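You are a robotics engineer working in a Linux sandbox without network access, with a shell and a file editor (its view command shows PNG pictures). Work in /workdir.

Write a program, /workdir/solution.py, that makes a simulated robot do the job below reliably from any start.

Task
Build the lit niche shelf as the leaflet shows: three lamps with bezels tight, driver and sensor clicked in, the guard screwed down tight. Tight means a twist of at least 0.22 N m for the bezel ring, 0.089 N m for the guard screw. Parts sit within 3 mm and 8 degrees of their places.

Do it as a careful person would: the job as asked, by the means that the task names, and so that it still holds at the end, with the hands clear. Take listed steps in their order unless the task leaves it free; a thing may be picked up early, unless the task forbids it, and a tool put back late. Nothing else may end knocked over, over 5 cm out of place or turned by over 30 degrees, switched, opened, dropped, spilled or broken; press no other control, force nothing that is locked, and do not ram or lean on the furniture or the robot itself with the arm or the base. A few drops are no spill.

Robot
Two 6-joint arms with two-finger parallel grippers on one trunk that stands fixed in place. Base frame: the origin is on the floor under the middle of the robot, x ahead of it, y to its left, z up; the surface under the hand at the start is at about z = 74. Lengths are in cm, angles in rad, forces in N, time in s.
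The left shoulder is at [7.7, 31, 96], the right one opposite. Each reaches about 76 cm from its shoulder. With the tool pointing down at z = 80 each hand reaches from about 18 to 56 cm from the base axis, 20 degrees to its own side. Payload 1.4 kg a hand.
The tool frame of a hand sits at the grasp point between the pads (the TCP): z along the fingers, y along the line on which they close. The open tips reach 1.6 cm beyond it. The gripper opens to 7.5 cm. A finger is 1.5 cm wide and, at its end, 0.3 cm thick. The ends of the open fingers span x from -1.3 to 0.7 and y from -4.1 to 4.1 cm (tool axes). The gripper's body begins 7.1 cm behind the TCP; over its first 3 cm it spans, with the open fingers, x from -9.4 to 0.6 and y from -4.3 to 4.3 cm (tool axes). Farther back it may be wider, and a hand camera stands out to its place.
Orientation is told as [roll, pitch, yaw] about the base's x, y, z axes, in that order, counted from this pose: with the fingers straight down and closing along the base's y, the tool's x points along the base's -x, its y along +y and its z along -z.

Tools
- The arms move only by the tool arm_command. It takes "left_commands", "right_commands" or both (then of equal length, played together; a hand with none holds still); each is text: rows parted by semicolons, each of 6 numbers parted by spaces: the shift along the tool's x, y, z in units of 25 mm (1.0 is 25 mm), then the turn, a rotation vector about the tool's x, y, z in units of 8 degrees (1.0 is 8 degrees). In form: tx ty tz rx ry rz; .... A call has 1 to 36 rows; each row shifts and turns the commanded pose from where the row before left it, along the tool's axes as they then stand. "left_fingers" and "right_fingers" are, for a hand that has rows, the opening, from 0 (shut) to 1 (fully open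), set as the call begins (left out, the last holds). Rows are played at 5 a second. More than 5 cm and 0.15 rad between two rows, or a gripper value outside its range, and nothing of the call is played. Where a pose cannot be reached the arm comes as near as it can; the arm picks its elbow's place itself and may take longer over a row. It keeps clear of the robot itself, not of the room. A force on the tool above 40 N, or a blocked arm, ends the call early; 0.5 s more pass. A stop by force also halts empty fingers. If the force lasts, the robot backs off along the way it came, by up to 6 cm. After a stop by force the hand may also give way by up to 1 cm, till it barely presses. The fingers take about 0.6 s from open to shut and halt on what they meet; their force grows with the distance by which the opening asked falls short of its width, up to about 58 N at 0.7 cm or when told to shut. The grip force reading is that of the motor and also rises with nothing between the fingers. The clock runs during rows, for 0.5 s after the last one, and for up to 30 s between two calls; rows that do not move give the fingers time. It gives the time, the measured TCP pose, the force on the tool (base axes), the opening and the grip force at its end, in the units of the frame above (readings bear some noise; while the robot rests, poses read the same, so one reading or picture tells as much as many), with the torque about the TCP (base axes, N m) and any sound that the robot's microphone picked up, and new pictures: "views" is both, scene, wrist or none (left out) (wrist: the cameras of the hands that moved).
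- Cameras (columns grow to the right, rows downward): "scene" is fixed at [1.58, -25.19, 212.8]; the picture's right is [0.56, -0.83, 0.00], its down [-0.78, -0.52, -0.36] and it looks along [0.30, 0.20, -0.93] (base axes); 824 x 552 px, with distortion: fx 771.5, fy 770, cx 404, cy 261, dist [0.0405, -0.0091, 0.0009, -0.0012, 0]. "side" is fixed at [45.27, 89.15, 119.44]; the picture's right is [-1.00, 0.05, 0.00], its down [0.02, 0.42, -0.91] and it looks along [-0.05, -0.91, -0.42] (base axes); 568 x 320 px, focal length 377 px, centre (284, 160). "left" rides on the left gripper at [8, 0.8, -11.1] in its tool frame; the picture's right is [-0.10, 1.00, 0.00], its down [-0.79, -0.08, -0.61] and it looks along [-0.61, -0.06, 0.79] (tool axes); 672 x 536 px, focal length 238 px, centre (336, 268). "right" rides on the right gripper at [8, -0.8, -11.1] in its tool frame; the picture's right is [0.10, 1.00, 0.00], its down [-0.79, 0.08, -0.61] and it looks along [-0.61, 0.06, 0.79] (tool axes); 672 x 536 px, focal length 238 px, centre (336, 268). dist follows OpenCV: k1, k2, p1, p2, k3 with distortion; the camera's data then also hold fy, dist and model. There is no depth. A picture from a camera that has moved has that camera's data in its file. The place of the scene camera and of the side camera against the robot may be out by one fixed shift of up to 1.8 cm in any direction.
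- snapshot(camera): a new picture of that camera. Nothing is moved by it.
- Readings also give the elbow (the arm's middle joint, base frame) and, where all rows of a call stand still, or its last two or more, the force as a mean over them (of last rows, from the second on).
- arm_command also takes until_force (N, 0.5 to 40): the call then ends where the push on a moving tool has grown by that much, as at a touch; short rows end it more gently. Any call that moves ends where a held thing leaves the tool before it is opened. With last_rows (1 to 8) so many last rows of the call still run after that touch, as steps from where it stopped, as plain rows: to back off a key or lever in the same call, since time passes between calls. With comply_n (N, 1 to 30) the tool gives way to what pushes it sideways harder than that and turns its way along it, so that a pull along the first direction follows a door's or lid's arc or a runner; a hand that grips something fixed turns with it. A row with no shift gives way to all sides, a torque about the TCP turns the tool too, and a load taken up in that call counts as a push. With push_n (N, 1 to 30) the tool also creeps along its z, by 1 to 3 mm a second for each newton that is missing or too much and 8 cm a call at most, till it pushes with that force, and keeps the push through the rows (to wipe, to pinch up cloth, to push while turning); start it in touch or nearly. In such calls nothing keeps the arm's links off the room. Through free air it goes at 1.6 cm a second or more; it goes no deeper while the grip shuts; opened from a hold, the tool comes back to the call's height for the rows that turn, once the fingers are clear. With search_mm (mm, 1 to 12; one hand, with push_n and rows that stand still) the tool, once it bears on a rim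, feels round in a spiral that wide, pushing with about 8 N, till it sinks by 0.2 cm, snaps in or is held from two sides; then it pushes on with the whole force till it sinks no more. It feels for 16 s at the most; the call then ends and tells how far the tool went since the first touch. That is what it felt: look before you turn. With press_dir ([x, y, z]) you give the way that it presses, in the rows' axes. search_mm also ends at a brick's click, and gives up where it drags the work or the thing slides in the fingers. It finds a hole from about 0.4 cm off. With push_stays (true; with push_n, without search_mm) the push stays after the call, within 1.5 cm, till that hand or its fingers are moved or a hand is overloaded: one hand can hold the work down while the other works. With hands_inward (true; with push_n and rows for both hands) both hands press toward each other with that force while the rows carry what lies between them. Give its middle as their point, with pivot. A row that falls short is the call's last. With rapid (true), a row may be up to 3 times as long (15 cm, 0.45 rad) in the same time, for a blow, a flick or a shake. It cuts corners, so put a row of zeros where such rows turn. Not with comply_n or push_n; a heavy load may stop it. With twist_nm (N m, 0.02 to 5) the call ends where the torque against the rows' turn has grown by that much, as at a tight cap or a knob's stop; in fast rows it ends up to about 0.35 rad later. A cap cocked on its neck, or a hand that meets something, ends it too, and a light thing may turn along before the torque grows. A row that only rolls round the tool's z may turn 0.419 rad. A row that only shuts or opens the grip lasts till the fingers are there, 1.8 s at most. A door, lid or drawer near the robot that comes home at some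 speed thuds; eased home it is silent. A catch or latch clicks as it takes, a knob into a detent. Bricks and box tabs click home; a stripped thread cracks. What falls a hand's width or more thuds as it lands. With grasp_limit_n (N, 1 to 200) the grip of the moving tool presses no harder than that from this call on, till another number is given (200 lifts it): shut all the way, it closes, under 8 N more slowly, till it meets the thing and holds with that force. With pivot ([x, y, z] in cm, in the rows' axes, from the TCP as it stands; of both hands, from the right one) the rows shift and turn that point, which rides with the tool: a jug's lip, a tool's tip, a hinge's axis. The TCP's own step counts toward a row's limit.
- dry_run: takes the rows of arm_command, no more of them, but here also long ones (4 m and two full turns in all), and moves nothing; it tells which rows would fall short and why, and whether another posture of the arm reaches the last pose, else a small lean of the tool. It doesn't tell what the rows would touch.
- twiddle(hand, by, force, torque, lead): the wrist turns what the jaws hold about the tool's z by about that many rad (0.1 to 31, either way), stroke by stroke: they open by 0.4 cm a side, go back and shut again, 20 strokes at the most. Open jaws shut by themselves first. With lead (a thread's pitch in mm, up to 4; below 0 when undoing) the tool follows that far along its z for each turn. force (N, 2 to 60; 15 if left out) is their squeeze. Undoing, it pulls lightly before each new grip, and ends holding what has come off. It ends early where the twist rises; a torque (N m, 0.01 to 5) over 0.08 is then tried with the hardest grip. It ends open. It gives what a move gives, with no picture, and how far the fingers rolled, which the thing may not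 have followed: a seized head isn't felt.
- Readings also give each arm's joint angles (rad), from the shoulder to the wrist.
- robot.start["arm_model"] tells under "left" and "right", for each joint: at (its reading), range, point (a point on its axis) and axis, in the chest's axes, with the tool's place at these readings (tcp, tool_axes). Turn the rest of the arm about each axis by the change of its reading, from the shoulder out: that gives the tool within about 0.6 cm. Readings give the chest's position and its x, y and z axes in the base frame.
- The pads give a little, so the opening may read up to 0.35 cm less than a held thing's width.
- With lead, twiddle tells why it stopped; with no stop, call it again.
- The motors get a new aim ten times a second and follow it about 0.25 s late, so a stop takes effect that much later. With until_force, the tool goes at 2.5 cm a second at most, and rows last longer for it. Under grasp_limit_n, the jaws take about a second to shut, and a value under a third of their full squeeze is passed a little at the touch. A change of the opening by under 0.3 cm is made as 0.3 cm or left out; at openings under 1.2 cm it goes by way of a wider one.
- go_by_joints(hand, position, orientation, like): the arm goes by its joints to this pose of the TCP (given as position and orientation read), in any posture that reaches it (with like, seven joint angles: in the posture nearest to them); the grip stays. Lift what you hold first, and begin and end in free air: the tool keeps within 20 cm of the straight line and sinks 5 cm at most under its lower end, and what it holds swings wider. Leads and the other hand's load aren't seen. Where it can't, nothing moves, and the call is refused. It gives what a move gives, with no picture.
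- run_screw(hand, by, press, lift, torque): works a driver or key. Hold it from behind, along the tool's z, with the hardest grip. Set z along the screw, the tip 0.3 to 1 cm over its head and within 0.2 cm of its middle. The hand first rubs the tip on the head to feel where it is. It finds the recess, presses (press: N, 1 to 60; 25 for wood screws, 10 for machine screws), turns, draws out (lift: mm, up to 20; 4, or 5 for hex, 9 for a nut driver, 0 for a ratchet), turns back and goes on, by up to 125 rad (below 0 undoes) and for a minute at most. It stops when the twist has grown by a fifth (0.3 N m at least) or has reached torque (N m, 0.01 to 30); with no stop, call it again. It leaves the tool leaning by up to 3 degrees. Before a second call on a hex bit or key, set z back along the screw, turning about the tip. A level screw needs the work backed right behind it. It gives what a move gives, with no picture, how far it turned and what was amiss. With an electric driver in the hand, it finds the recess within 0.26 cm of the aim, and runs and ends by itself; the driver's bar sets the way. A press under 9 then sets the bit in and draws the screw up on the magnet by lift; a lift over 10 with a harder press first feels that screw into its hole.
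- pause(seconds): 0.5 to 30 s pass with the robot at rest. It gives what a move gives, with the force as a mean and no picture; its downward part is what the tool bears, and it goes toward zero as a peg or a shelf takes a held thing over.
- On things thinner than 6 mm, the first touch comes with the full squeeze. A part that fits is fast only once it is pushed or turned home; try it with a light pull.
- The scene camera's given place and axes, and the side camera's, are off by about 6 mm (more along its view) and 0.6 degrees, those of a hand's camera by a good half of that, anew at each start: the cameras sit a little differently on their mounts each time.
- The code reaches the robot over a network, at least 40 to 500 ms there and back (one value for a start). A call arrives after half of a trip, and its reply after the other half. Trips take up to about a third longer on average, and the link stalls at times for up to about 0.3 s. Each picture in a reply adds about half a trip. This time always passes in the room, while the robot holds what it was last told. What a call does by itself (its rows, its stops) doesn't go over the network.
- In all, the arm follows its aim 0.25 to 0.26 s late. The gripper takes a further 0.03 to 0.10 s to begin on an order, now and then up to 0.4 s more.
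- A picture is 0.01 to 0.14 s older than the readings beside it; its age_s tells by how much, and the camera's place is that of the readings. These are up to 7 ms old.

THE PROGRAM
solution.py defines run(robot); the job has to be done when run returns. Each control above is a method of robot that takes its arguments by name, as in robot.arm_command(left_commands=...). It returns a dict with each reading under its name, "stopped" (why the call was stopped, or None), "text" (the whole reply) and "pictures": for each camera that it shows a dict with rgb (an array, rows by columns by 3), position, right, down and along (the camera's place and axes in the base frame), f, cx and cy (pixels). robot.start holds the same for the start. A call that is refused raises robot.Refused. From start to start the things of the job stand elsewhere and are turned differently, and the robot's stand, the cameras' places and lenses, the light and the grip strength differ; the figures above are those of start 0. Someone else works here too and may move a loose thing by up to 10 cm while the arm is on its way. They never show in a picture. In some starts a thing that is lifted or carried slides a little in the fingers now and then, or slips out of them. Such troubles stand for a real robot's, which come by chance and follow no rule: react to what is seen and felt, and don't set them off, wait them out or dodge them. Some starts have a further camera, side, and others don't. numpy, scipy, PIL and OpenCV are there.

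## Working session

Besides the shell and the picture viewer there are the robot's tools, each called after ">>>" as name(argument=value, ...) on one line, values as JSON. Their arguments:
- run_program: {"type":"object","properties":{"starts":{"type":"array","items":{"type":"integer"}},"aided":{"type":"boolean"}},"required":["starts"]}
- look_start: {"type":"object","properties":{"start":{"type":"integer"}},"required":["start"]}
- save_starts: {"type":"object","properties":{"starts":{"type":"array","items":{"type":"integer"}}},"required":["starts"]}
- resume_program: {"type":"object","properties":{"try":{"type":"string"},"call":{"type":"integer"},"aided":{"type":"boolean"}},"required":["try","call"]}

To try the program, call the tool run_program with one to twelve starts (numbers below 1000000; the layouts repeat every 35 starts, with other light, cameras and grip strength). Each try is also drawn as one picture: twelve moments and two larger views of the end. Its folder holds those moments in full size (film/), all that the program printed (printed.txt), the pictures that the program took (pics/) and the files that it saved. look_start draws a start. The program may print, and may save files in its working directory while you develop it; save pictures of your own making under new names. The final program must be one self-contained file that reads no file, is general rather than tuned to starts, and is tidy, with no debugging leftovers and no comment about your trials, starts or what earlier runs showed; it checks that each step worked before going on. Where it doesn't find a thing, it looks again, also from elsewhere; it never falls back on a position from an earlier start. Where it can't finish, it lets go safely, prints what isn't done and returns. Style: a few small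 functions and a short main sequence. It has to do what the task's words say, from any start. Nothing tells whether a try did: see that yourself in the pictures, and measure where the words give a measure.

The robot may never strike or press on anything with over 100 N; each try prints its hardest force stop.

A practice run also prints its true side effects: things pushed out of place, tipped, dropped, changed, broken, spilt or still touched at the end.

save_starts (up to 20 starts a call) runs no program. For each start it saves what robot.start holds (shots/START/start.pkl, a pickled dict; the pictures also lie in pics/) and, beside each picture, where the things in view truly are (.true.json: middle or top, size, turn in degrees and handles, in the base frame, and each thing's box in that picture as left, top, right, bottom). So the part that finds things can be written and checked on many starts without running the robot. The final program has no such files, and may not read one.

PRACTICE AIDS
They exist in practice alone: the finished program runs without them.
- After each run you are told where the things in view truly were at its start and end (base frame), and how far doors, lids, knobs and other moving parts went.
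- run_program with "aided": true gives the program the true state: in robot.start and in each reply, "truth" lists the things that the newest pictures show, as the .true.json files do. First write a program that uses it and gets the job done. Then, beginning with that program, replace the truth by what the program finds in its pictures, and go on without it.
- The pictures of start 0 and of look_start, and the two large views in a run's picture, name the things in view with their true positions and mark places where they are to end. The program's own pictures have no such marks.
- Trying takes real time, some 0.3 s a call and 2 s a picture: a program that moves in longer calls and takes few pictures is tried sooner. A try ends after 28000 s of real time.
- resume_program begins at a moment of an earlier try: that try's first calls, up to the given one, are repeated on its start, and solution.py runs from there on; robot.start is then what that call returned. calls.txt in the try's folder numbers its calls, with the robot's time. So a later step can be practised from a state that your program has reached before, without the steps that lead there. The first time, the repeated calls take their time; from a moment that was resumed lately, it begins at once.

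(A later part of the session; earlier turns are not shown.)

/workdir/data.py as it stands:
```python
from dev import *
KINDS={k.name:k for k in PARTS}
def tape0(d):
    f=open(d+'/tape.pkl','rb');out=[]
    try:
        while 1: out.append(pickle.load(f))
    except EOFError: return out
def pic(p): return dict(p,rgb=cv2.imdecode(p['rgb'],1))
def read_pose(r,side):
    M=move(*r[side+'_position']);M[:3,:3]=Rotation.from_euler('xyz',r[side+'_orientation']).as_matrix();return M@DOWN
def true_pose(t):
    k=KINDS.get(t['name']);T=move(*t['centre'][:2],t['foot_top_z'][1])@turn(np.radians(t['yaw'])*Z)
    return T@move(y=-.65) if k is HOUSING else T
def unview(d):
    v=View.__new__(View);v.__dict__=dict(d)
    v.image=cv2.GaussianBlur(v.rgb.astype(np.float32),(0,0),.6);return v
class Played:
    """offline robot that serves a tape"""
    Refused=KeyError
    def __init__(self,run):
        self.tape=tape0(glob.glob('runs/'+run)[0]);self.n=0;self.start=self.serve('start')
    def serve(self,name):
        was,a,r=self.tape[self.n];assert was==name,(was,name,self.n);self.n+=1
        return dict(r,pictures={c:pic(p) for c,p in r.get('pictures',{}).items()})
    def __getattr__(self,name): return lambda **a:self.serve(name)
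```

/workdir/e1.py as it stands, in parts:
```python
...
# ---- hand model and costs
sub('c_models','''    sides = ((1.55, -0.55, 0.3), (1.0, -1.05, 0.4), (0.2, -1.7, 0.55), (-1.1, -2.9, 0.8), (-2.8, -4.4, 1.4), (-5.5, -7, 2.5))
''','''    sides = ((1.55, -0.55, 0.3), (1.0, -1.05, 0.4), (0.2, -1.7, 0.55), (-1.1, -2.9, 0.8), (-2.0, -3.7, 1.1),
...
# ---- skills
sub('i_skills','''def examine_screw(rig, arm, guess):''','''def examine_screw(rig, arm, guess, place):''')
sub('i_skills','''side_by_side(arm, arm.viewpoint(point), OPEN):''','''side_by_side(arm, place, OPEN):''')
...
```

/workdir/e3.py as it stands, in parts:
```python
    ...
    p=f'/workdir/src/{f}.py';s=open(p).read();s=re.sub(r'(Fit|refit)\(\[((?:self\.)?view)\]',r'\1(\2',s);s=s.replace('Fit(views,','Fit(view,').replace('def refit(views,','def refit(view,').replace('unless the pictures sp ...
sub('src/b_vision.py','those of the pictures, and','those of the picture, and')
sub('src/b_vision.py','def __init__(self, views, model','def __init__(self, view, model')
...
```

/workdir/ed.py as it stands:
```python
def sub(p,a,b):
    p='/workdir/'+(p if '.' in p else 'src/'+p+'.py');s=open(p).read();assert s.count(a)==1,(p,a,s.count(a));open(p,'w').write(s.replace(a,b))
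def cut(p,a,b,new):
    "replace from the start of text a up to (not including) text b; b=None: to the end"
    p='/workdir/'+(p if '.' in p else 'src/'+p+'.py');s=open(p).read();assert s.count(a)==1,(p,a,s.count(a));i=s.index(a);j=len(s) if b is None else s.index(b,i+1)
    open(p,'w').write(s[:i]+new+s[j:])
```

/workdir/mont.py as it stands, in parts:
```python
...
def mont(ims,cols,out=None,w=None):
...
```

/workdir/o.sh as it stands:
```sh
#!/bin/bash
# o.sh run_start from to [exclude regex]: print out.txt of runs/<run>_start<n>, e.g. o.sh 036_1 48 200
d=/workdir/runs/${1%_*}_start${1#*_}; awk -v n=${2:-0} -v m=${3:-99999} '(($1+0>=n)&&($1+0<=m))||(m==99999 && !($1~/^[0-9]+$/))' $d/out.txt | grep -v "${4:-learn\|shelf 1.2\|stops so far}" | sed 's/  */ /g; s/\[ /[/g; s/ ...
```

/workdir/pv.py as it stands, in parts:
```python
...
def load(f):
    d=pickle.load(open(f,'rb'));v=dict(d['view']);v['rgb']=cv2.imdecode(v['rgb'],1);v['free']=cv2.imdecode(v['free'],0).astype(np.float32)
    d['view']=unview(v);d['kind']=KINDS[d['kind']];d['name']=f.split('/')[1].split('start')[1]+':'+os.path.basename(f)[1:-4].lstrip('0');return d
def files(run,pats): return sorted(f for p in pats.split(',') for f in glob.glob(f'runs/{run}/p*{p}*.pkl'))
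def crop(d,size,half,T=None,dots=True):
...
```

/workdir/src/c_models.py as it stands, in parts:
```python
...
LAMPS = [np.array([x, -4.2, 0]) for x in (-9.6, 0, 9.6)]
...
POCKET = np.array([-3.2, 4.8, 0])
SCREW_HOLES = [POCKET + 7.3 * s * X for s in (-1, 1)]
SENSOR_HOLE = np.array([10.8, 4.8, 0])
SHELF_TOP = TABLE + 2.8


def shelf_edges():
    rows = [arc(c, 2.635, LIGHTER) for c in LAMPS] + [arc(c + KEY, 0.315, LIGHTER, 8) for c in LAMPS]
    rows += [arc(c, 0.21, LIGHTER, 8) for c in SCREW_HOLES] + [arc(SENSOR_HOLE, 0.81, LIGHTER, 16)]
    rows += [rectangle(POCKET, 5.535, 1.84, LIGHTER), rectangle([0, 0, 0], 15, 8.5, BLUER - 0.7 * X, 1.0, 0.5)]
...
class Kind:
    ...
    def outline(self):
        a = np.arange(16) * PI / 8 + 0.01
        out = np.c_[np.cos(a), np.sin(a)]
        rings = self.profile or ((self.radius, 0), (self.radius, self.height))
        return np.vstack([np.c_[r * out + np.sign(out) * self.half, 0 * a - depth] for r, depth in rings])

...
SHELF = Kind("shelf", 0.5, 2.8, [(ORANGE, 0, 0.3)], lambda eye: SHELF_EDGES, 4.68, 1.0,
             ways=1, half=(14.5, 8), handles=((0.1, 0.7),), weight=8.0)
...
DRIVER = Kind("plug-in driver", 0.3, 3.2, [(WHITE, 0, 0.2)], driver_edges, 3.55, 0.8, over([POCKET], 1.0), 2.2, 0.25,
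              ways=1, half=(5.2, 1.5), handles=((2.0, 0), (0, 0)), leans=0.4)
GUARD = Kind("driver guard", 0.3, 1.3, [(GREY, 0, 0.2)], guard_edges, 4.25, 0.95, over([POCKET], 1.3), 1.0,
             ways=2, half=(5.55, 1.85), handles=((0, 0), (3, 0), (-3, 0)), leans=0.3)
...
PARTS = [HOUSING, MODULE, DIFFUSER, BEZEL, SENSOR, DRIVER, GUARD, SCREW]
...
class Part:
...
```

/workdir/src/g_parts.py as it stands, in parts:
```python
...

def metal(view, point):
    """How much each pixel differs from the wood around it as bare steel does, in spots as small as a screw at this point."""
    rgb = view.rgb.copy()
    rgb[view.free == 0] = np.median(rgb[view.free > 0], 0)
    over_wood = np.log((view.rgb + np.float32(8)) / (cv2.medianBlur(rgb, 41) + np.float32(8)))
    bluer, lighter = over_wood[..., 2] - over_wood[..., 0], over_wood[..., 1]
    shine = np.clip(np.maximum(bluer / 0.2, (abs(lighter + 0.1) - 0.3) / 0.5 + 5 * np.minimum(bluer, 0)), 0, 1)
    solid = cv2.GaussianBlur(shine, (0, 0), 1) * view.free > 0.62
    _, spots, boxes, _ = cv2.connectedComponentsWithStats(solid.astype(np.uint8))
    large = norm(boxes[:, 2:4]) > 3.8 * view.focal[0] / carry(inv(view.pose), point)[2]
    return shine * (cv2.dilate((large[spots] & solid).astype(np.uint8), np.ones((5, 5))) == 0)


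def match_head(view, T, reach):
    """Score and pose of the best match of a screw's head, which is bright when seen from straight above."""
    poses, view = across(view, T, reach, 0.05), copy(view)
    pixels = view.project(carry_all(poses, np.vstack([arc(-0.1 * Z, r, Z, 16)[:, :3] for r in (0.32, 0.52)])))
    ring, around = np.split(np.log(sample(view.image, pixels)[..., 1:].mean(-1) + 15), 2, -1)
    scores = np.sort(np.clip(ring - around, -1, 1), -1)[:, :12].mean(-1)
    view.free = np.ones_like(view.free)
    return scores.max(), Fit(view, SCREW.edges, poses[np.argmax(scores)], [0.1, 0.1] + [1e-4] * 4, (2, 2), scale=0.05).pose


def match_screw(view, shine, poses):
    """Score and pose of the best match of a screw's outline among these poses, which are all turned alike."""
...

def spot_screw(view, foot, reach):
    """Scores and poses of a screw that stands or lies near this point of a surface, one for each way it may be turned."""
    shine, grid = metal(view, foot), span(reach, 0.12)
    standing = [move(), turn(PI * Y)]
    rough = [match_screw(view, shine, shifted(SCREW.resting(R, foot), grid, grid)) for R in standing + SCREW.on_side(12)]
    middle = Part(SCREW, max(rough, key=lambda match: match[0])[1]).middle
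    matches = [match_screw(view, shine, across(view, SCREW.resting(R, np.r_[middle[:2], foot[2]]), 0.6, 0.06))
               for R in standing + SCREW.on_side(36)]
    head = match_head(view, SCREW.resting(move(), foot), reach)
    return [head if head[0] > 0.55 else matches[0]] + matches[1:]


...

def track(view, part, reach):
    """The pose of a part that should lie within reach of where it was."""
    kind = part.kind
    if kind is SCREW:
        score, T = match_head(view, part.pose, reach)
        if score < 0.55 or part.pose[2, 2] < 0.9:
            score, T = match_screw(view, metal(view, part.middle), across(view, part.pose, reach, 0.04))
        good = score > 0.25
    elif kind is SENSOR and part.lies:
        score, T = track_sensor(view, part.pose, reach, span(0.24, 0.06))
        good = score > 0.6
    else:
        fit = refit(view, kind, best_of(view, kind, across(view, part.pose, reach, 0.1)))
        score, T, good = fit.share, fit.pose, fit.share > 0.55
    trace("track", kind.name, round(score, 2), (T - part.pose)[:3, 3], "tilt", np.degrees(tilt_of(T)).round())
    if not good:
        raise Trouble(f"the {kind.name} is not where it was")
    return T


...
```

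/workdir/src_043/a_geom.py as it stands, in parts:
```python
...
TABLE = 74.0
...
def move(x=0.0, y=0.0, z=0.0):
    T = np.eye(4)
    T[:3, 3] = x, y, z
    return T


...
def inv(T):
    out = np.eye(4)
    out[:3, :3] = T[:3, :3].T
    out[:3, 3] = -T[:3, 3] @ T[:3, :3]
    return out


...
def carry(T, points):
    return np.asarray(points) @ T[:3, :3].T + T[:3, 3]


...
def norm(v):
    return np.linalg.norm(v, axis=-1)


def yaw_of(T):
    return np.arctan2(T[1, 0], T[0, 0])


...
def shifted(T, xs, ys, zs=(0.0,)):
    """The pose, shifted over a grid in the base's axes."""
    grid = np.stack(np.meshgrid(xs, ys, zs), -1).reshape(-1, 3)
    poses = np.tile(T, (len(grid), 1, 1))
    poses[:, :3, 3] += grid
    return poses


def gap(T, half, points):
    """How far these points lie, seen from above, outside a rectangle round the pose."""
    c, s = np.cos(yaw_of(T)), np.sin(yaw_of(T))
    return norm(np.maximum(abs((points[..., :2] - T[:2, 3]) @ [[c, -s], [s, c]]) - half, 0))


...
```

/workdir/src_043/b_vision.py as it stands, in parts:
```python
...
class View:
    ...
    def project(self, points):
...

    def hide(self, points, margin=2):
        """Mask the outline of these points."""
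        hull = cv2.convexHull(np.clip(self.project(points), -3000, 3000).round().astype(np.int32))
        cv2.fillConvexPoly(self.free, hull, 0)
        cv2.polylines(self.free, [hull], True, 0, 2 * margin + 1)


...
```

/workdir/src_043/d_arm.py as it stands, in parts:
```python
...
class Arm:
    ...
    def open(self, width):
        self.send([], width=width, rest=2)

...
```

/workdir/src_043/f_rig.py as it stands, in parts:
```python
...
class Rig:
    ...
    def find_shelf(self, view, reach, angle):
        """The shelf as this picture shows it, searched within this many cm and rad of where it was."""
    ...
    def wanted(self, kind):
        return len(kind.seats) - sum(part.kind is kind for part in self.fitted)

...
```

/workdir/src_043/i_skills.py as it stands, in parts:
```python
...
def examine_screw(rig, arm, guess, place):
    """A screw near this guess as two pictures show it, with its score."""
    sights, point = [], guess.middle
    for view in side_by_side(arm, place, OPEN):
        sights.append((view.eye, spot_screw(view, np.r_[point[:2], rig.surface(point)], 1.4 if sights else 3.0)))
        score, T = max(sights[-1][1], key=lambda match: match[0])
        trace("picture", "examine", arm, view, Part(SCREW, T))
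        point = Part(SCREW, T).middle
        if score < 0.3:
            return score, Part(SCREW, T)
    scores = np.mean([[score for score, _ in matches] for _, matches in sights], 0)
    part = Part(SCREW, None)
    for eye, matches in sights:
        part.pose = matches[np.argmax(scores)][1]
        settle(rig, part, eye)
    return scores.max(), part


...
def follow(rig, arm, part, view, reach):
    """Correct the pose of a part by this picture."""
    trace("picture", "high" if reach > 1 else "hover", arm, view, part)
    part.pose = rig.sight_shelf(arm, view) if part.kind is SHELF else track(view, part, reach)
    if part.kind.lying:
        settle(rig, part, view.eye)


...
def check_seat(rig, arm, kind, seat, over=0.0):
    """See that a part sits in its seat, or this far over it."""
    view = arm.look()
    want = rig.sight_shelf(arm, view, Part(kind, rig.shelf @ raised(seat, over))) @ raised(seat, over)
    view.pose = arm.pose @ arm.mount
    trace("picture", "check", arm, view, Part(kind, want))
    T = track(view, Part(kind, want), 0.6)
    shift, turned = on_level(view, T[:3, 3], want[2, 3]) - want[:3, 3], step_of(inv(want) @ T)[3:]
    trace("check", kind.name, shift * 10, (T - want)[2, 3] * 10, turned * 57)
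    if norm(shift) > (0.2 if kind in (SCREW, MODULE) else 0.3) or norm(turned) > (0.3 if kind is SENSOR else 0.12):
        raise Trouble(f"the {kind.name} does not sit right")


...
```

```bash
cd /workdir && cat > t99.py <<'E'
from pv import *
out=[]
for f in files('04[123]_start*','examine_screw'):
    d=pickle.load(open(f,'rb'))
    if gap(d['shelf'],SHELF.half,d['pose'][:3,3])<1: out.append((f,carry(inv(d['shelf']),d['pose'][:3,3])))
pickle.dump(out,open('shelfscrews.pkl','wb'))
import collections
c=collections.defaultdict(list)
for f,p in out: c[f.split('/')[1],tuple((np.round(p[:2]/3)*3).astype(int).tolist())].append(int(os.path.basename(f)[1:5]))
for k,v in c.items():
    if abs(k[1][1]-4.8)<4.5 and (min(abs(k[1][0]+10.5),abs(k[1][0]-4.1))<3.1): print(k,v[:6],len(v))
E
python3 t99.py
```

```text
('041_start11', (3, 3)) [471, 473, 487, 507, 509] 5
('041_start15', (3, 3)) [395, 397, 430, 432, 462, 464] 31
('041_start15', (3, 6)) [658] 1
('041_start20', (3, 3)) [548, 601] 2
('041_start20', (3, 6)) [550, 603] 2
('041_start20', (6, 3)) [552] 1
('041_start20', (-9, 3)) [554, 556, 569, 571, 607, 609] 6
('042_start0', (-9, 3)) [1230, 1232, 1243] 3
('042_start0', (3, 3)) [1467, 1646, 1648] 3
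('042_start0', (-12, 6)) [1568, 1701] 2
('042_start0', (3, 9)) [1717] 1
('042_start11', (3, 3)) [965, 967] 2
('042_start13', (3, 3)) [772, 774, 913] 3
('042_start13', (3, 6)) [915] 1
('042_start15', (-12, 6)) [1254, 1474] 2
('042_start15', (6, 3)) [1266, 1494, 1592] 3
('042_start15', (-9, 3)) [1374, 1392, 1600] 3
('042_start15', (3, 3)) [1568] 1
('042_start19', (3, 3)) [1044, 1046, 1100, 1102, 1133, 1135] 18
('042_start19', (6, 3)) [1159, 1203, 1255, 1297, 1341] 5
('042_start20', (3, 6)) [1023] 1
('042_start20', (3, 3)) [1053, 1061, 1124, 1175, 1183] 5
('042_start22', (3, 3)) [870, 929, 959, 1118] 4
('042_start22', (6, 3)) [989, 1060] 2
('042_start24', (-9, 3)) [999, 1001] 2
('042_start31', (3, 3)) [1105, 1145, 1165, 1389] 4
('042_start31', (3, 6)) [1147, 1391] 2
('042_start31', (-9, 3)) [1362, 1456, 1458] 3
('042_start34', (3, 3)) [1109, 1121, 1177, 1189, 1239, 1243] 9
('042_start34', (6, 3)) [1123] 1
('042_start34', (3, 6)) [1191, 1384, 1386] 3
('043_start15', (-9, 6)) [336, 379, 451, 832, 927, 1175] 7
('043_start15', (3, 3)) [489, 491, 604, 634, 686, 688] 19
('043_start15', (-9, 3)) [612, 717, 719, 819, 821, 866] 13
('043_start15', (3, 6)) [636, 764, 1015, 1110, 1251, 1273] 6
('043_start15', (6, 3)) [1321, 1323, 1327] 3
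('043_start22', (-9, 3)) [359, 603, 676, 826, 1092, 1128] 8
('043_start22', (3, 3)) [639, 643, 645, 816, 818, 961] 10
('043_start22', (3, 6)) [641, 1124] 2
('043_start22', (-9, 6)) [953, 1263] 2
('043_start22', (6, 3)) [1138] 1
('043_start22', (-12, 6)) [1261] 1
('043_start31', (-9, 3)) [340, 402, 617, 723, 801, 921] 11
('043_start31', (3, 3)) [428, 563, 573, 635, 692, 694] 14
('043_start31', (3, 6)) [430, 565, 835, 1003, 1289] 5
('043_start31', (-9, 6)) [615, 658, 660, 721, 856, 975] 8
('043_start31', (-12, 3)) [803, 858, 1103, 1105, 1326] 5
('043_start5', (3, 3)) [505, 660, 662, 769, 962, 1109] 12
('043_start5', (-9, 3)) [509, 511, 682, 684, 704, 706] 11
('043_start5', (6, 9)) [540] 1
('043_start5', (3, 6)) [771, 964] 2
```

```bash
cd /workdir && rm -f v/a.png && python3 - <<'E'
from pv import *
L=[('041_start11',471),('041_start15',395),('041_start20',550),('041_start20',554),('042_start0',1230),('042_start0',1568),('042_start0',1717),('042_start11',965),('042_start13',913),('042_start15',1254),('042_start15',1266),('042_start19',1159),('042_start20',1023),('042_start22',989),('042_start24',999),('042_start31',1147),('042_start34',1191),('043_start15',336),('043_start22',359),('043_start22',953),('043_start31',340),('043_start31',615),('043_start31',430),('043_start5',540)]
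ims=[]
for r,n in L:
    d=load(glob.glob(f'runs/{r}/p{n:04d}_examine*')[0]); d['name']=r[1:3]+'/'+d['name'][:8]; ims.append(crop(d,220,50))
mont(ims,6,'v/a.png')
E
```

```text
(no output)
```

View /workdir/v/a.png

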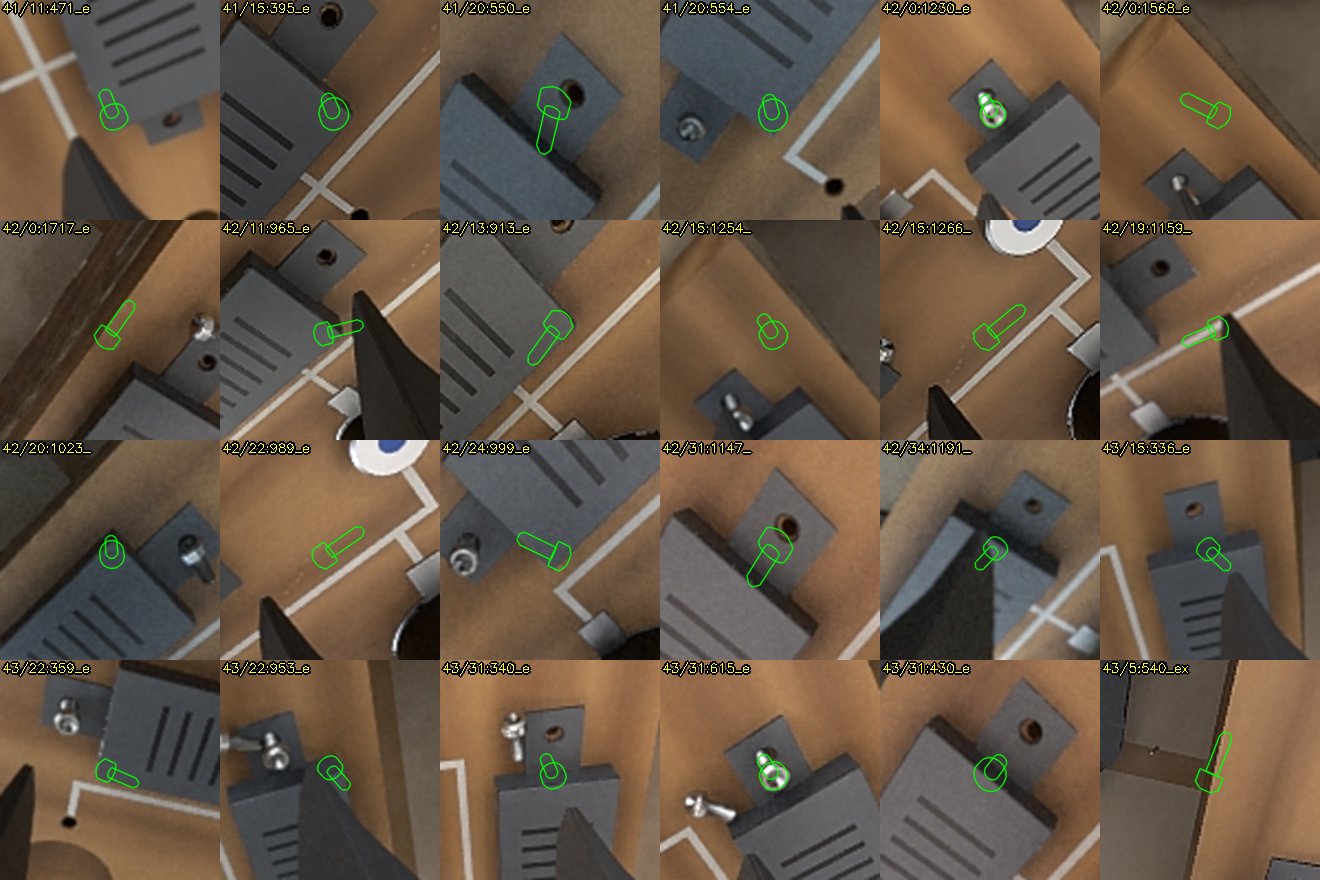

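```bash
cd /workdir && python3 - <<'E'
from ed import *
# --- shelf marks
sub('c_models','''SHELF_TOP = TABLE + 2.8
''','''SHELF_TOP = TABLE + 2.8
# The white channels on the shelf, the housings' lugs and the holes in the guard's tabs: middle and half sides.
SHELF_MARKS = ([((0.6, 1.5, 0), 10.4, 0.2), ((0, 2.3, 0), 0.2, 0.8), ((10.8, 2.8, 0), 0.2, 1.3)]
               + [(c + 5 * Y, 0.2, 0.8) for c in LAMPS] + [(c + [0, 3.5, 0.2], 0.65, 0.75) for c in LAMPS]
               + [(c + 0.15 * Z, 0.25, 0.25) for c in SCREW_HOLES])
''')
sub('b_vision','''    def hide(self, points, margin=2):
        """Mask the outline of these points."""
        hull = cv2.convexHull(np.clip(self.project(points), -3000, 3000).round().astype(np.int32))
        cv2.fillConvexPoly(self.free, hull, 0)
        cv2.polylines(self.free, [hull], True, 0, 2 * margin + 1)
''','''    def hull(self, points):
        return cv2.convexHull(np.clip(self.project(points), -3000, 3000).round().astype(np.int32))

    def hide(self, points, margin=2):
        """Mask the outline of these points."""
        cv2.fillConvexPoly(self.free, self.hull(points), 0)
        cv2.polylines(self.free, [self.hull(points)], True, 0, 2 * margin + 1)
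''')
sub('a_geom','''def gap(T, half, points):''','''def corners(middle, x, y):
    return shifted(move(*middle), (-x, x), (-y, y))[:, :3, 3]


def gap(T, half, points):''')
cut('g_parts','def metal(view, point):','def match_head','''def blank_shelf(rig, view):
    """Mask what belongs on the shelf; gives the pixels of the guard's tabs, on which a screw may lie."""
    fit, tabs = rig.find_shelf(view, 1.2, 0.03), np.zeros_like(view.free)
    shelf = fit.pose if fit.share > 0.45 else rig.shelf
    for mark in SHELF_MARKS:
        view.hide(carry(shelf, corners(*mark)), 1)
    for part in rig.fitted:
        view.hide(carry(shelf, np.maximum(carry(part.pose, part.kind.outline()), [-np.inf, -np.inf, 0])), 1)
    for hole in SCREW_HOLES * (not rig.wanted(GUARD)):
        hull = view.hull(carry(shelf, corners(POCKET + 0.95 * (hole - POCKET) + 0.1 * Z, 1.27, 0.97)))
        cv2.fillConvexPoly(tabs, hull, 1)
        cv2.polylines(view.free, [hull], True, 0, 3)
    return tabs * view.free > 0


def metal(rig, view, point):
    """How much each pixel differs from what is around it as bare steel does, in spots as small as a screw at this point."""
    tabs = gap(rig.shelf, SHELF.half, point) < 3 and blank_shelf(rig, view)
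    rgb, plain = view.rgb.copy(), (view.free > 0) & ~np.asarray(tabs)
    rgb[~plain] = np.median(rgb[plain], 0)
    over_wood = np.log((view.rgb + np.float32(8)) / (cv2.medianBlur(rgb, 41) + np.float32(8)))
    bluer, lighter = over_wood[..., 2] - over_wood[..., 0], over_wood[..., 1]
    shine = np.clip(np.maximum(bluer / 0.2, (abs(lighter + 0.1) - 0.3) / 0.5 + 5 * np.minimum(bluer, 0)), 0, 1)
    if np.any(tabs):
        light = np.log(view.rgb[tabs, 1] + 8.0)
        shine[tabs] = np.clip((abs(light - np.median(light)) - 0.1) / 0.25, 0, 1)
    solid = cv2.GaussianBlur(shine, (0, 0), 1) * view.free > 0.62
    _, spots, boxes, _ = cv2.connectedComponentsWithStats(solid.astype(np.uint8))
    large = norm(boxes[:, 2:4]) > 3.8 * view.focal[0] / carry(inv(view.pose), point)[2]
    return shine * (cv2.dilate((large[spots] & solid).astype(np.uint8), np.ones((5, 5))) == 0)


''')
sub('g_parts','def spot_screw(view, foot, reach):','def spot_screw(rig, view, foot, reach):')
sub('g_parts','shine, grid = metal(view, foot), span','shine, grid = metal(rig, view, foot), span')
sub('g_parts','def track(view, part, reach):','def track(rig, view, part, reach):')
sub('g_parts','match_screw(view, metal(view, part.middle),','match_screw(view, metal(rig, view, part.middle),')
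sub('i_skills','spot_screw(view, np.r_','spot_screw(rig, view, np.r_')
sub('i_skills','else track(view, part, reach)','else track(rig, view, part, reach)')
sub('i_skills','T = track(view, Part(kind, want), 0.6)','T = track(rig, view, Part(kind, want), 0.6)')
E
cat > t100.py <<'E'
# screws on the shelf: spot_screw with the masked shelf
from pv import *
class R(Rig):
    def __init__(s,shelf,full):
        s.state=np.r_[shelf[:2,3],yaw_of(shelf)]
        s.fitted=[Part(k,T) for k in (PARTS[:-1] if full else [DRIVER,GUARD]) for T in k.seats]
L=[('041_start11',471),('041_start15',395),('041_start20',550),('042_start0',1230),('042_start0',1568),('042_start0',1717),('042_start11',965),('042_start15',1254),('042_start15',1266),('042_start19',1159),('042_start20',1023),('042_start22',989),('042_start24',999),('042_start31',1147),('042_start34',1191),('043_start15',336),('043_start22',359),('043_start22',953),('043_start31',340),('043_start31',615),('043_start31',430)]
ims=[]
for r,n in L:
    d=load(glob.glob(f'runs/{r}/p{n:04d}_examine*')[0]); rig=R(d['shelf'],r<'043' and r>'042')
    hole=min((carry(d['shelf'],h) for h in SCREW_HOLES),key=lambda h:norm(h-d['pose'][:3,3]))
    ms=spot_screw(rig,d['view'],hole,3.0); s,T=max(ms,key=lambda m:m[0])
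    d['name']=r[1:3]+'/'+d['name'][:7]+' %.2f'%s; d['pose']=T; ims.append(crop(d,190,50))
    v=d['view']; sh=metal(rig,v,hole); v.rgb=np.dstack([sh*255,sh*255,np.where(v.free>0,sh*255,120)]).astype(np.uint8); ims.append(crop(d,190,50,dots=False))
mont(ims,8,'v/a.png')
E
rm -f v/a.png; python3 t100.py
```

```text
(no output)
```

View /workdir/v/a.png

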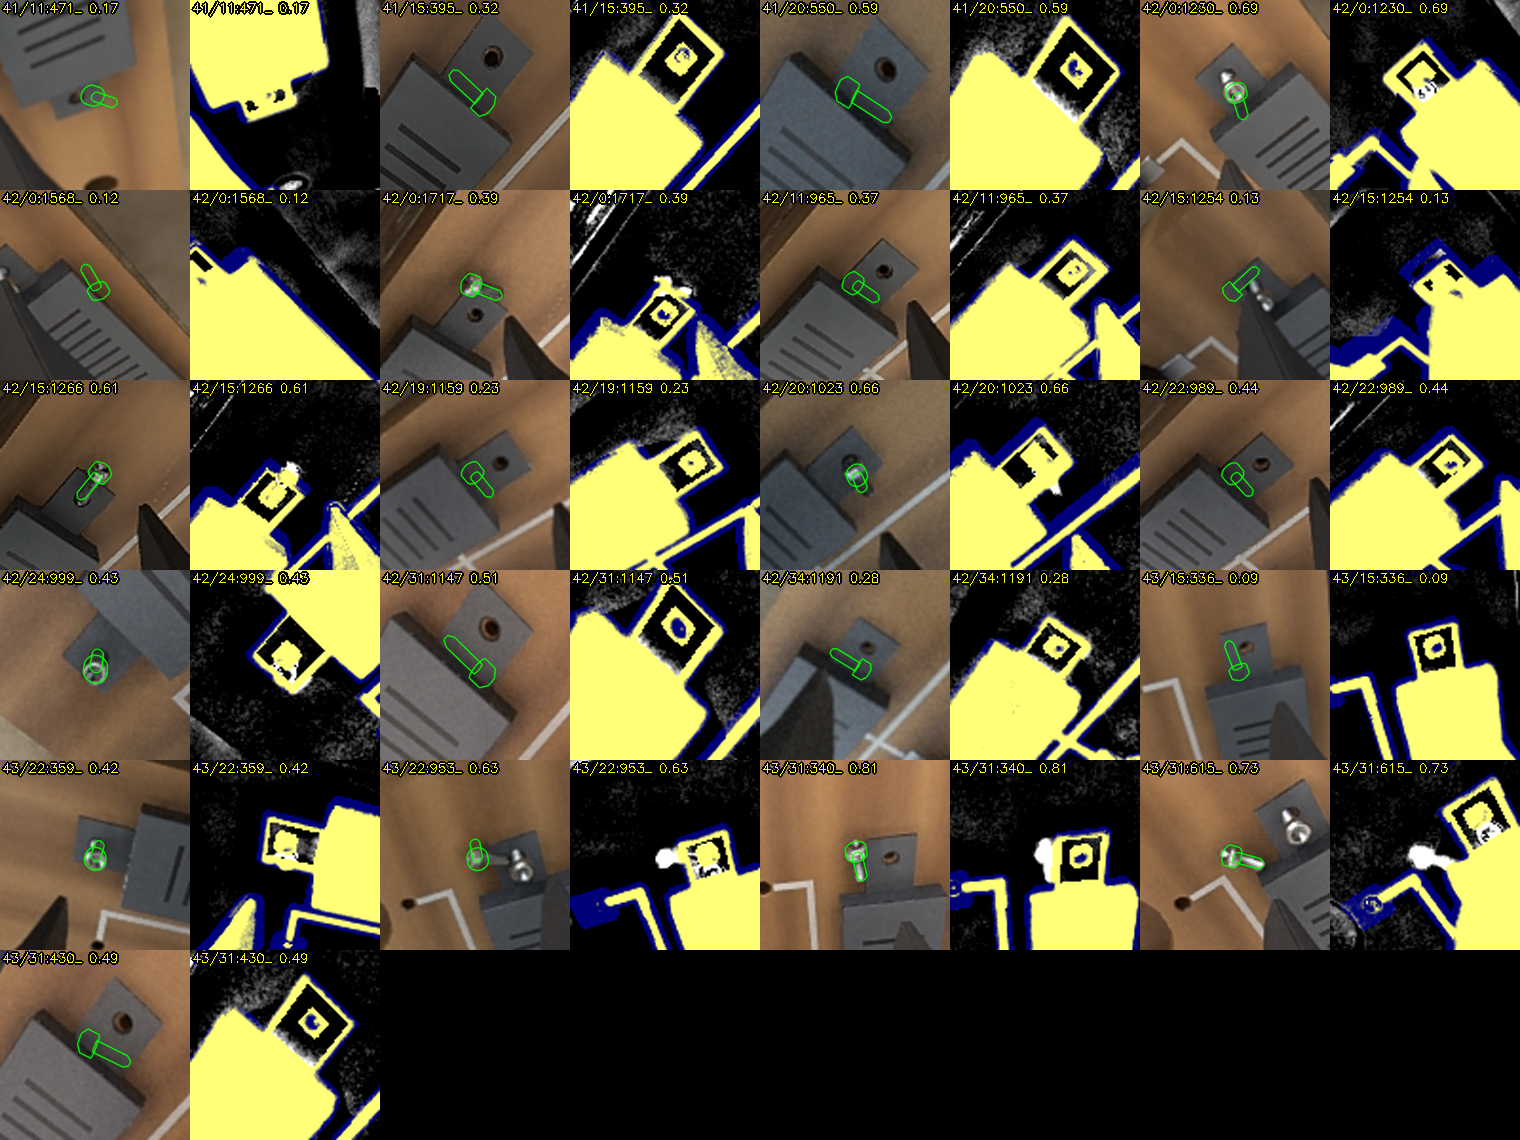

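```bash
cd /workdir && python3 - <<'E'
from ed import *
sub('g_parts','''        light = np.log(view.rgb[tabs, 1] + 8.0)
        shine[tabs] = np.clip((abs(light - np.median(light)) - 0.1) / 0.25, 0, 1)
''','''        light = np.log(view.rgb[tabs, 1] + 8.0)
        shine[tabs] = np.interp(light - np.percentile(light, 60), [-0.9, -0.6, 0.08, 0.3], [1, 0, 0, 1])
''')
sub('g_parts','return shine * (cv2.dilate(','return shine * view.free * (cv2.dilate(')
sub('c_models','(c + 0.15 * Z, 0.25, 0.25)','(c + 0.1 * Z, 0.27, 0.27)')
E
python3 t100.py; python3 - <<'E'
import cv2
im=cv2.imread('/workdir/v/a.png'); h=190
cv2.imwrite('/workdir/v/a.png',__import__('numpy').hstack([im[:,k*2*h:(k*2+1)*h] for k in range(4)]))
E
```

```text
(no output)
```

View /workdir/v/a.png

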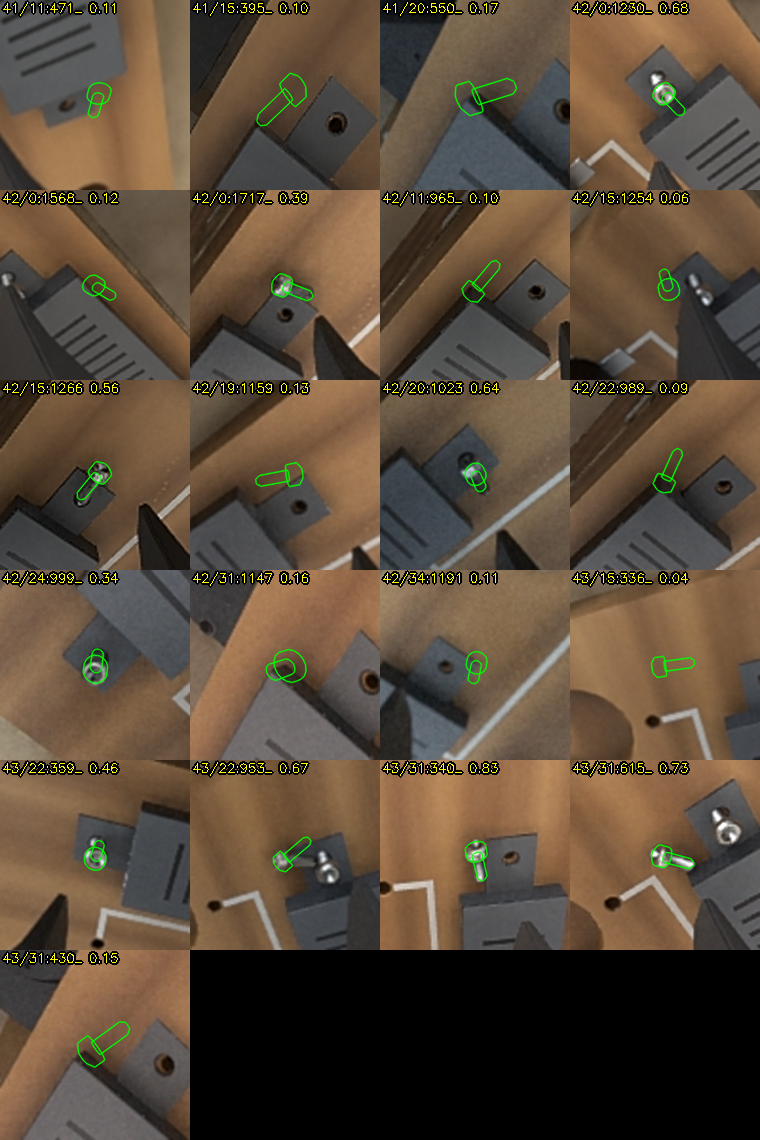

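```bash
cd /workdir && cat > t101.py <<'E'
from pv import *
class R(Rig):
    def __init__(s,shelf):
        s.state=np.r_[shelf[:2,3],yaw_of(shelf)]
        s.fitted=[Part(k,T) for k in PARTS[:-1] for T in k.seats]
res=[]
for f,p in pickle.load(open('shelfscrews.pkl','rb')):
    if '/042' not in f: continue
    d=load(f); n=int(os.path.basename(f)[1:5])
    if n<700: continue
    ms=spot_screw(R(d['shelf']),d['view'],np.r_[d['pose'][:2,3],SHELF_TOP],3.0); s,T=max(ms,key=lambda m:m[0])
    d['name']=d['name'][:7]+' %.2f'%s; d['pose']=T; res.append((s,crop(d,150,45)))
res.sort(key=lambda r:-r[0]); print(len(res),np.round([r[0] for r in res],2)[::4])
mont([r[1] for r in res[:40]],8,'v/a.png')
E
rm -f v/a.png; timeout 550 python3 t101.py
```

```text
299 [0.75 0.72 0.68 0.6  0.56 0.53 0.51 0.48 0.45 0.43 0.41 0.38 0.35 0.32 0.3  0.28 0.26 0.25 0.24 0.23 0.22 0.21 0.2  0.2  0.19 0.18 0.18 0.17 0.17 0.16 0.16 0.16 0.16 0.15 0.15 0.14 0.14
 0.14 0.13 0.13 0.13 0.13 0.12 0.12 0.12 0.12 0.12 0.11 0.11 0.11 0.11 0.1  0.1  0.1  0.1  0.1  0.1  0.1  0.1  0.09 0.09 0.09 0.09 0.09 0.08 0.07 0.07 0.07 0.07 0.07 0.06 0.06 0.05 0.04
 0.04]
```

View /workdir/v/a.png

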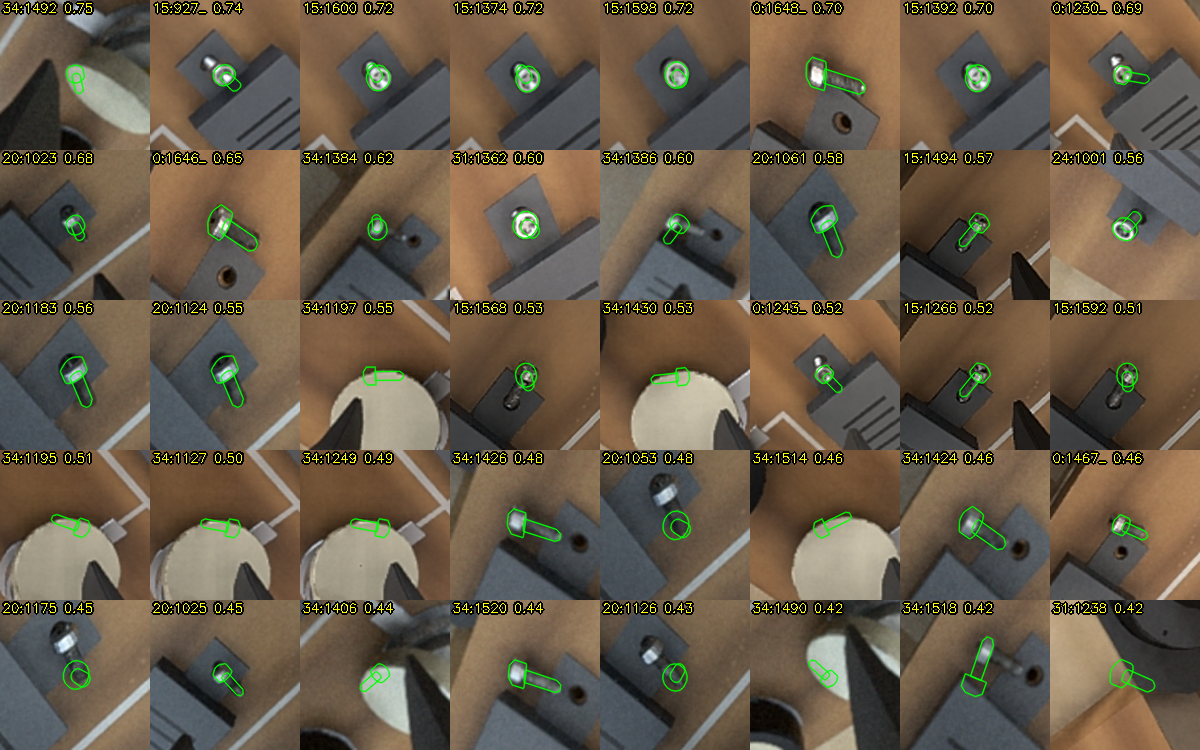

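```bash
cd /workdir && cat taps.sh; ./taps.sh 043 | head -60; ./o.sh 043_22 335 358 'learn\|shelf 1.2\|stops so far\|rehearse'; ./o.sh 043_31 318 338 'learn\|shelf 1.2\|stops so far\|rehearse'
```

```text
#!/bin/bash
for d in $(ls -d /workdir/runs/$1* | sort -t t -k3 -n); do awk '/===== screw[01]/{p=1} /===== fix-screw/{p=0} p' $d/out.txt | grep "off seat\|check guard s\|side \|TROUBLE\|shut" | sed 's/  */ /g; s/\[ /[/g; s/ \]/]/g' | awk -v s=${d##*start} '/shut/{printf "\n%s:%s G%s", s, $1, $3; next} /off seat/{printf " T%s,%s,%s", $4,$5,$6; next} / side /{printf " side%s,%s", $3,$4; next} /check/{printf " CHECK%s,%s", $5,$6; next} {printf " !%s", $NF}' | grep "T\[" | cut -c1-260; done
0:356 G0.78 T[3.1,4.9,1.5] side[4.1,-0.5] T[0.3,0.,-1.4] side[0.9,-0.3] CHECK[0.2,-0.3
0:423 G0.78 T[-4.1,2.6,2.3] side[2.2,0.3] T[-0.4,-0.7,-0.4] side[1.9,0.5] CHECK[0.1,0.4
5:300 G0.79 T[2.1,-3.6,0.4] side[8.4,-2.2] T[-0.3,-0.3,-2.3] side[1.3,-0.3] CHECK[-0.1,-0.2
5:444 G0.79 T[-4.3,1.,-0.9] side[2.9,0.5] T[1.9,-2.4,-2.5] !one !sight !sight !**options)
7:313 G0.78 T[2.1,4.,2.4] side[6.2,-0.4] T[-0.9,2.,2.1] T[-0.1,0.4,-0.5] side[1.3,-0.4] CHECK[-0.1,0.5 !screw
7:461 G0.8 T[-4.8,0.4,2.9] side[3.6,-0.1] T[0.1,0.3,0.5] side[1.,-0.2] CHECK[0.2,0.3
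13:303 G0.78 T[1.6,4.6,1.8] side[5.,-0.3] T[0.3,-0.1,-1.9] side[0.9,-0.1] CHECK[0.2,-0.6
13:360 G0.78 T[1.3,5.3,3.2] side[7.4,-1.7] T[0.7,0.6,-1.1] side[1.8,-0.2] CHECK[0.6,0.5
15:313 G0.78 T[1.8,4.8,0.5] side[3.5,-0.] !one
15:407 G0.81 T[2.9,3.7,0.3] side[4.7,-0.3] T[-2.,0.9,-2.] side[2.6,-1.] CHECK[0.8,-0.2 !was !sight !enough !was !sight !sight
19:304 G0.81 T[4.4,3.2,0.9] side[3.3,-0.8] T[-0.2,-0.1,-1.8] side[1.2,-0.4] CHECK[-0.2,-0.3
19:402 G0.82 T[15.,-6.8,0.6] side[8.8,0.3] T[-1.1,-0.6,1.3] !fingers !screw
19:671 G0.77 T[-5.,1.3,2.1] side[2.8,-0.1] T[-0.2,0.5,-0.3] side[1.4,0.] CHECK[-0.,0.3
20:336 G0.8 T[2.2,5.5,3.7] side[6.9,-0.5] T[-0.3,-0.5,-0.1] side[1.1,-0.5] CHECK[-0.3,-0.8
20:434 G0.8 T[-3.6,2.4,2.5] side[4.1,0.] T[0.5,0.2,-0.6] side[0.8,-0.1] CHECK[0.3,0.3
22:314 G0.8 T[5.1,3.,1.7] side[4.7,0.] T[-2.,1.1,0.8] T[-0.6,0.7,0.8] T[0.1,-0.5,0.8] T[-0.3,2.5,-1.4] side[2.2,-0.2] CHECK[0.3,2.3 !right
22:426 G0.78 T[5.1,2.3,9.1] side[1.2,-0.4] T[1.4,5.1,14.6] T[-0.1,4.,14.1] !fingers
22:478 G0.8 T[5.5,2.3,9.2] side[1.3,-0.6] T[0.9,6.8,10.] T[0.3,4.6,14.1] !fingers !screw
22:577 G0.78 T[6.4,3.1,7.4] side[1.7,-0.4] T[6.7,-1.7,4.8] side[1.9,-0.5] CHECK[0.2,-0.3 !was !sight sideside,* !**options)
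31:310 G0.8 T[2.6,2.9,1.2] side[4.2,-0.4] T[13.1,4.4,-1.2] side[2.7,-1.4] CHECK[-0.9,-7.2 !right
31:366 G0.8 T[2.5,4.1,0.6] side[6.5,0.1] T[0.1,-0.1,0.8] T[-0.3,-0.5,0.8] T[1.,0.7,-1.5] side[1.1,-0.3] CHECK[0.9,0.4 !enough !was !enough !was !was !was
34:498 G0.8 T[3.6,4.,3.5] side[2.5,-0.2] T[0.2,0.5,1.1] side[1.6,-0.7] CHECK[0.2,0.6 !screw
34:709 G0.8 T[-4.1,0.5,-0.6] side[4.1,0.3] T[0.3,-0.3,-2.7] side[1.3,0.] CHECK[0.2,-0.
 335 load 0.87 [0. -0. 0.]
 337 load 0.94 [-0. 0. -0.]
 337 off seat [0.1 -0.5 0.8] [0.2 -0.3 0.2]
 340 load 0.93 [-0. -0. -0.]
 342 load 0.96 [-0. -0. -0.]
 342 off seat [-0.3 2.5 -1.4] [-0.1 -0.1 -0.1]
 343 side [2.2 -0.2]
 348 track guard screw 0.76 [0. 0.2 0.] tilt 0.0
 348 check guard screw [0.3 2.3 0.] 0.007686006929787936 [-0. -0. -0.]
 348 TROUBLE the guard screw does not sit right
 354 scene shelf 0.7913669064748201
 318 load 0.91 [-0. 0. -0.]
 318 off seat [2.6 2.9 1.2] [0.1 -0.3 -0.1]
 319 side [4.2 -0.4]
 323 load 0.89 [0. 0. 0.]
 325 load 0.93 [-0.8 0. -0.6]
 325 off seat [13.1 4.4 -1.2] [-0.6 0.1 1.7]
 326 side [2.7 -1.4]
 331 track guard screw 0.31 [-0.1 -0.7 -0.] tilt 0.0
 331 check guard screw [-0.9 -7.2 0.] -0.11283356514937282 [-0. -0. 0.]
 331 TROUBLE the guard screw does not sit right
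 337 scene shelf 0.7769784172661871
```

```bash
cd /workdir && cat y6.py | sed -n 1,80p; grep -h "torque grew" runs/043_start0/out.txt | head -3; grep -h "EXP\|hard\|twist " runs/043_start{0,13,19,20,34,7}/out.txt | head -50 | cut -c1-150
```

```text
def now(rig): return max(arm.reply['time_s'] for arm in rig.arms)
_persist = persist
def persist(rig, step, *a):
    name = step.__name__ if not a else (a[0].name if isinstance(a[0], Kind) else 'fix-' + a[0].kind.name.split()[-1]).split()[-1]
    if a and isinstance(a[0], Kind): name += str([T is a[1] for T in a[0].seats].index(True))
    t = now(rig); say('=====', name, 'at', round(t), time.strftime('%H:%M:%S'), 'cpu', round(time.process_time()))
    try: _persist(rig, step, *a); say('##', name, 'OK', round(now(rig) - t))
    except MISHAPS as e: say('##', name, 'FAILED', e); raise
SIDE[0] = True; LIMIT[0] = 3300; TRIES = 6
_steps = steps_left
def steps_left(rig): return [s for s in _steps(rig) if 'guard' in s[0] or 'driver' in s[0]]
def twist_test(rig, part, tag, grips):
    out = np.sign(part.pose[0, 3] - POCKET[0]); facing = wrap(yaw_of(rig.shelf) + PI * (out < 0))
    w = Wrench(rig, part, carry(part.pose, [0.1 * out, 0, -0.5]), facing - span(1.7, 0.13)[6:], 1.35); arm = w.arm
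    if tag == 'run':
        for _ in range(2): w.stroke(45, 2)
    for grip, thr in grips:
        arm.shut(grip); sq = arm.squeeze; y0 = yaw_of(arm.pose @ DOWN); tq = arm.reply[arm.side + '_ft_torque'][2]; lag = (arm.q - arm.aim)[5]; res = 'free'
        try: arm.send(w.aims(w.yaws[0] - 0.04 * np.arange(1, 25), 2), twist_nm=thr)
        except Stopped as e: res = 'STOP'
        yaw = yaw_of(arm.pose @ DOWN); part.turned += wrap(y0 - yaw)
        say('   TWIST', tag, thr, res, 'grip', sq, arm.width, 'turned %.2f' % wrap(y0 - yaw), 'tq', tq, arm.reply[arm.side + '_ft_torque'][2], 'lag %.0f %.0f' % (1e3 * lag, 1e3 * (arm.q - arm.aim)[5]))
        arm.send(w.aims([yaw, yaw]), width=w.width)
        try: w.hop_back(int(np.argmin(abs(wrap(w.yaws - yaw)))))
        except Stopped: w.leave(); w.engage()
    w.leave()
_tighten = tighten_screw
def tighten_screw(rig, part):
    first = not any(p.fast for p in rig.fitted if p.kind is SCREW)
    if first and part.turned == 0: twist_test(rig, part, 'run', [(45, t) for t in (.04, .07, .1)])
    _tighten(rig, part)
    if first:
        with suppress(Trouble): twist_test(rig, part, 'tight', [(45, t) for t in (.07, .1, .13, .17, .22)] + [(56, .13), (56, .17)])
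_move = move_shelf
def move_shelf(rig):
    _move(rig)
    if getattr(rig, 'tried', 0): return
    rig.tried = 1; rng = np.random.default_rng(int(rig.shelf[0, 3] * 1000)); gone = []
    for i in range(7):
        try:
            rig.strays = [p for p in rig.strays if all(p.distance(g) > 2 for g in gone)]
            part = find(rig, MODULE)
            if any(part.distance(g) < 2 for g in gone): break
            arm, grasp, _, _ = plan(rig, part, None); pick(rig, arm, part, grasp)
            g = Ground(rig, part); z = (TABLE, TRAY_TOP)[i % 2]
            ps = [p for p in g.free_places(MODULE, np.array([42, 35]), 40) if p[2] == z and p[1] > 10]
            if not ps and z > TABLE: ps = [part.middle * [1, 1, 0] + z * Z] if rig.surface(part.middle) == z else [carry(rig.trays[0], [-3.5, 4.5, 0])]
            tilt = rng.choice([0, 0.08]); held = arm.pose @ arm.load.pose
            Ts = np.array([MODULE.resting(R, p) for p in ps[:5] for R in MODULE.on_side(12, tilt)])
            c = costs(arm, g, Ts @ inv(arm.load.pose), 5.8); T = Ts[np.argmin(c)]
            if np.isinf(c.min()): put(rig, arm); continue
            put(rig, arm, T); arm.look()
            t = min((x for x in arm.reply['truth'] if 'module' in x['name']), key=lambda x: norm(np.array(x['centre']) - T[:3, 3]))
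            say('   MODULE', z, tilt, T[:2, 3], t['foot_top_z'])
            if t['foot_top_z'][1] < z + 2: gone.append(T[:3, 3]); rig.misses += [T] * 9
        except Trouble as e: say('   TROUBLE exp', e); recover(rig)
 635    ! 1741.8 left ['stopped in row 2 (left hand): the torque grew by the amount asked; the commanded pose is now the measured one']
 641    ! 1755.1 left ['stopped in row 5 (left hand): the torque grew by the amount asked; the commanded pose is now the measured one']
 647    ! 1770.2 left ['stopped in row 7 (left hand): the torque grew by the amount asked; the commanded pose is now the measured one']
```

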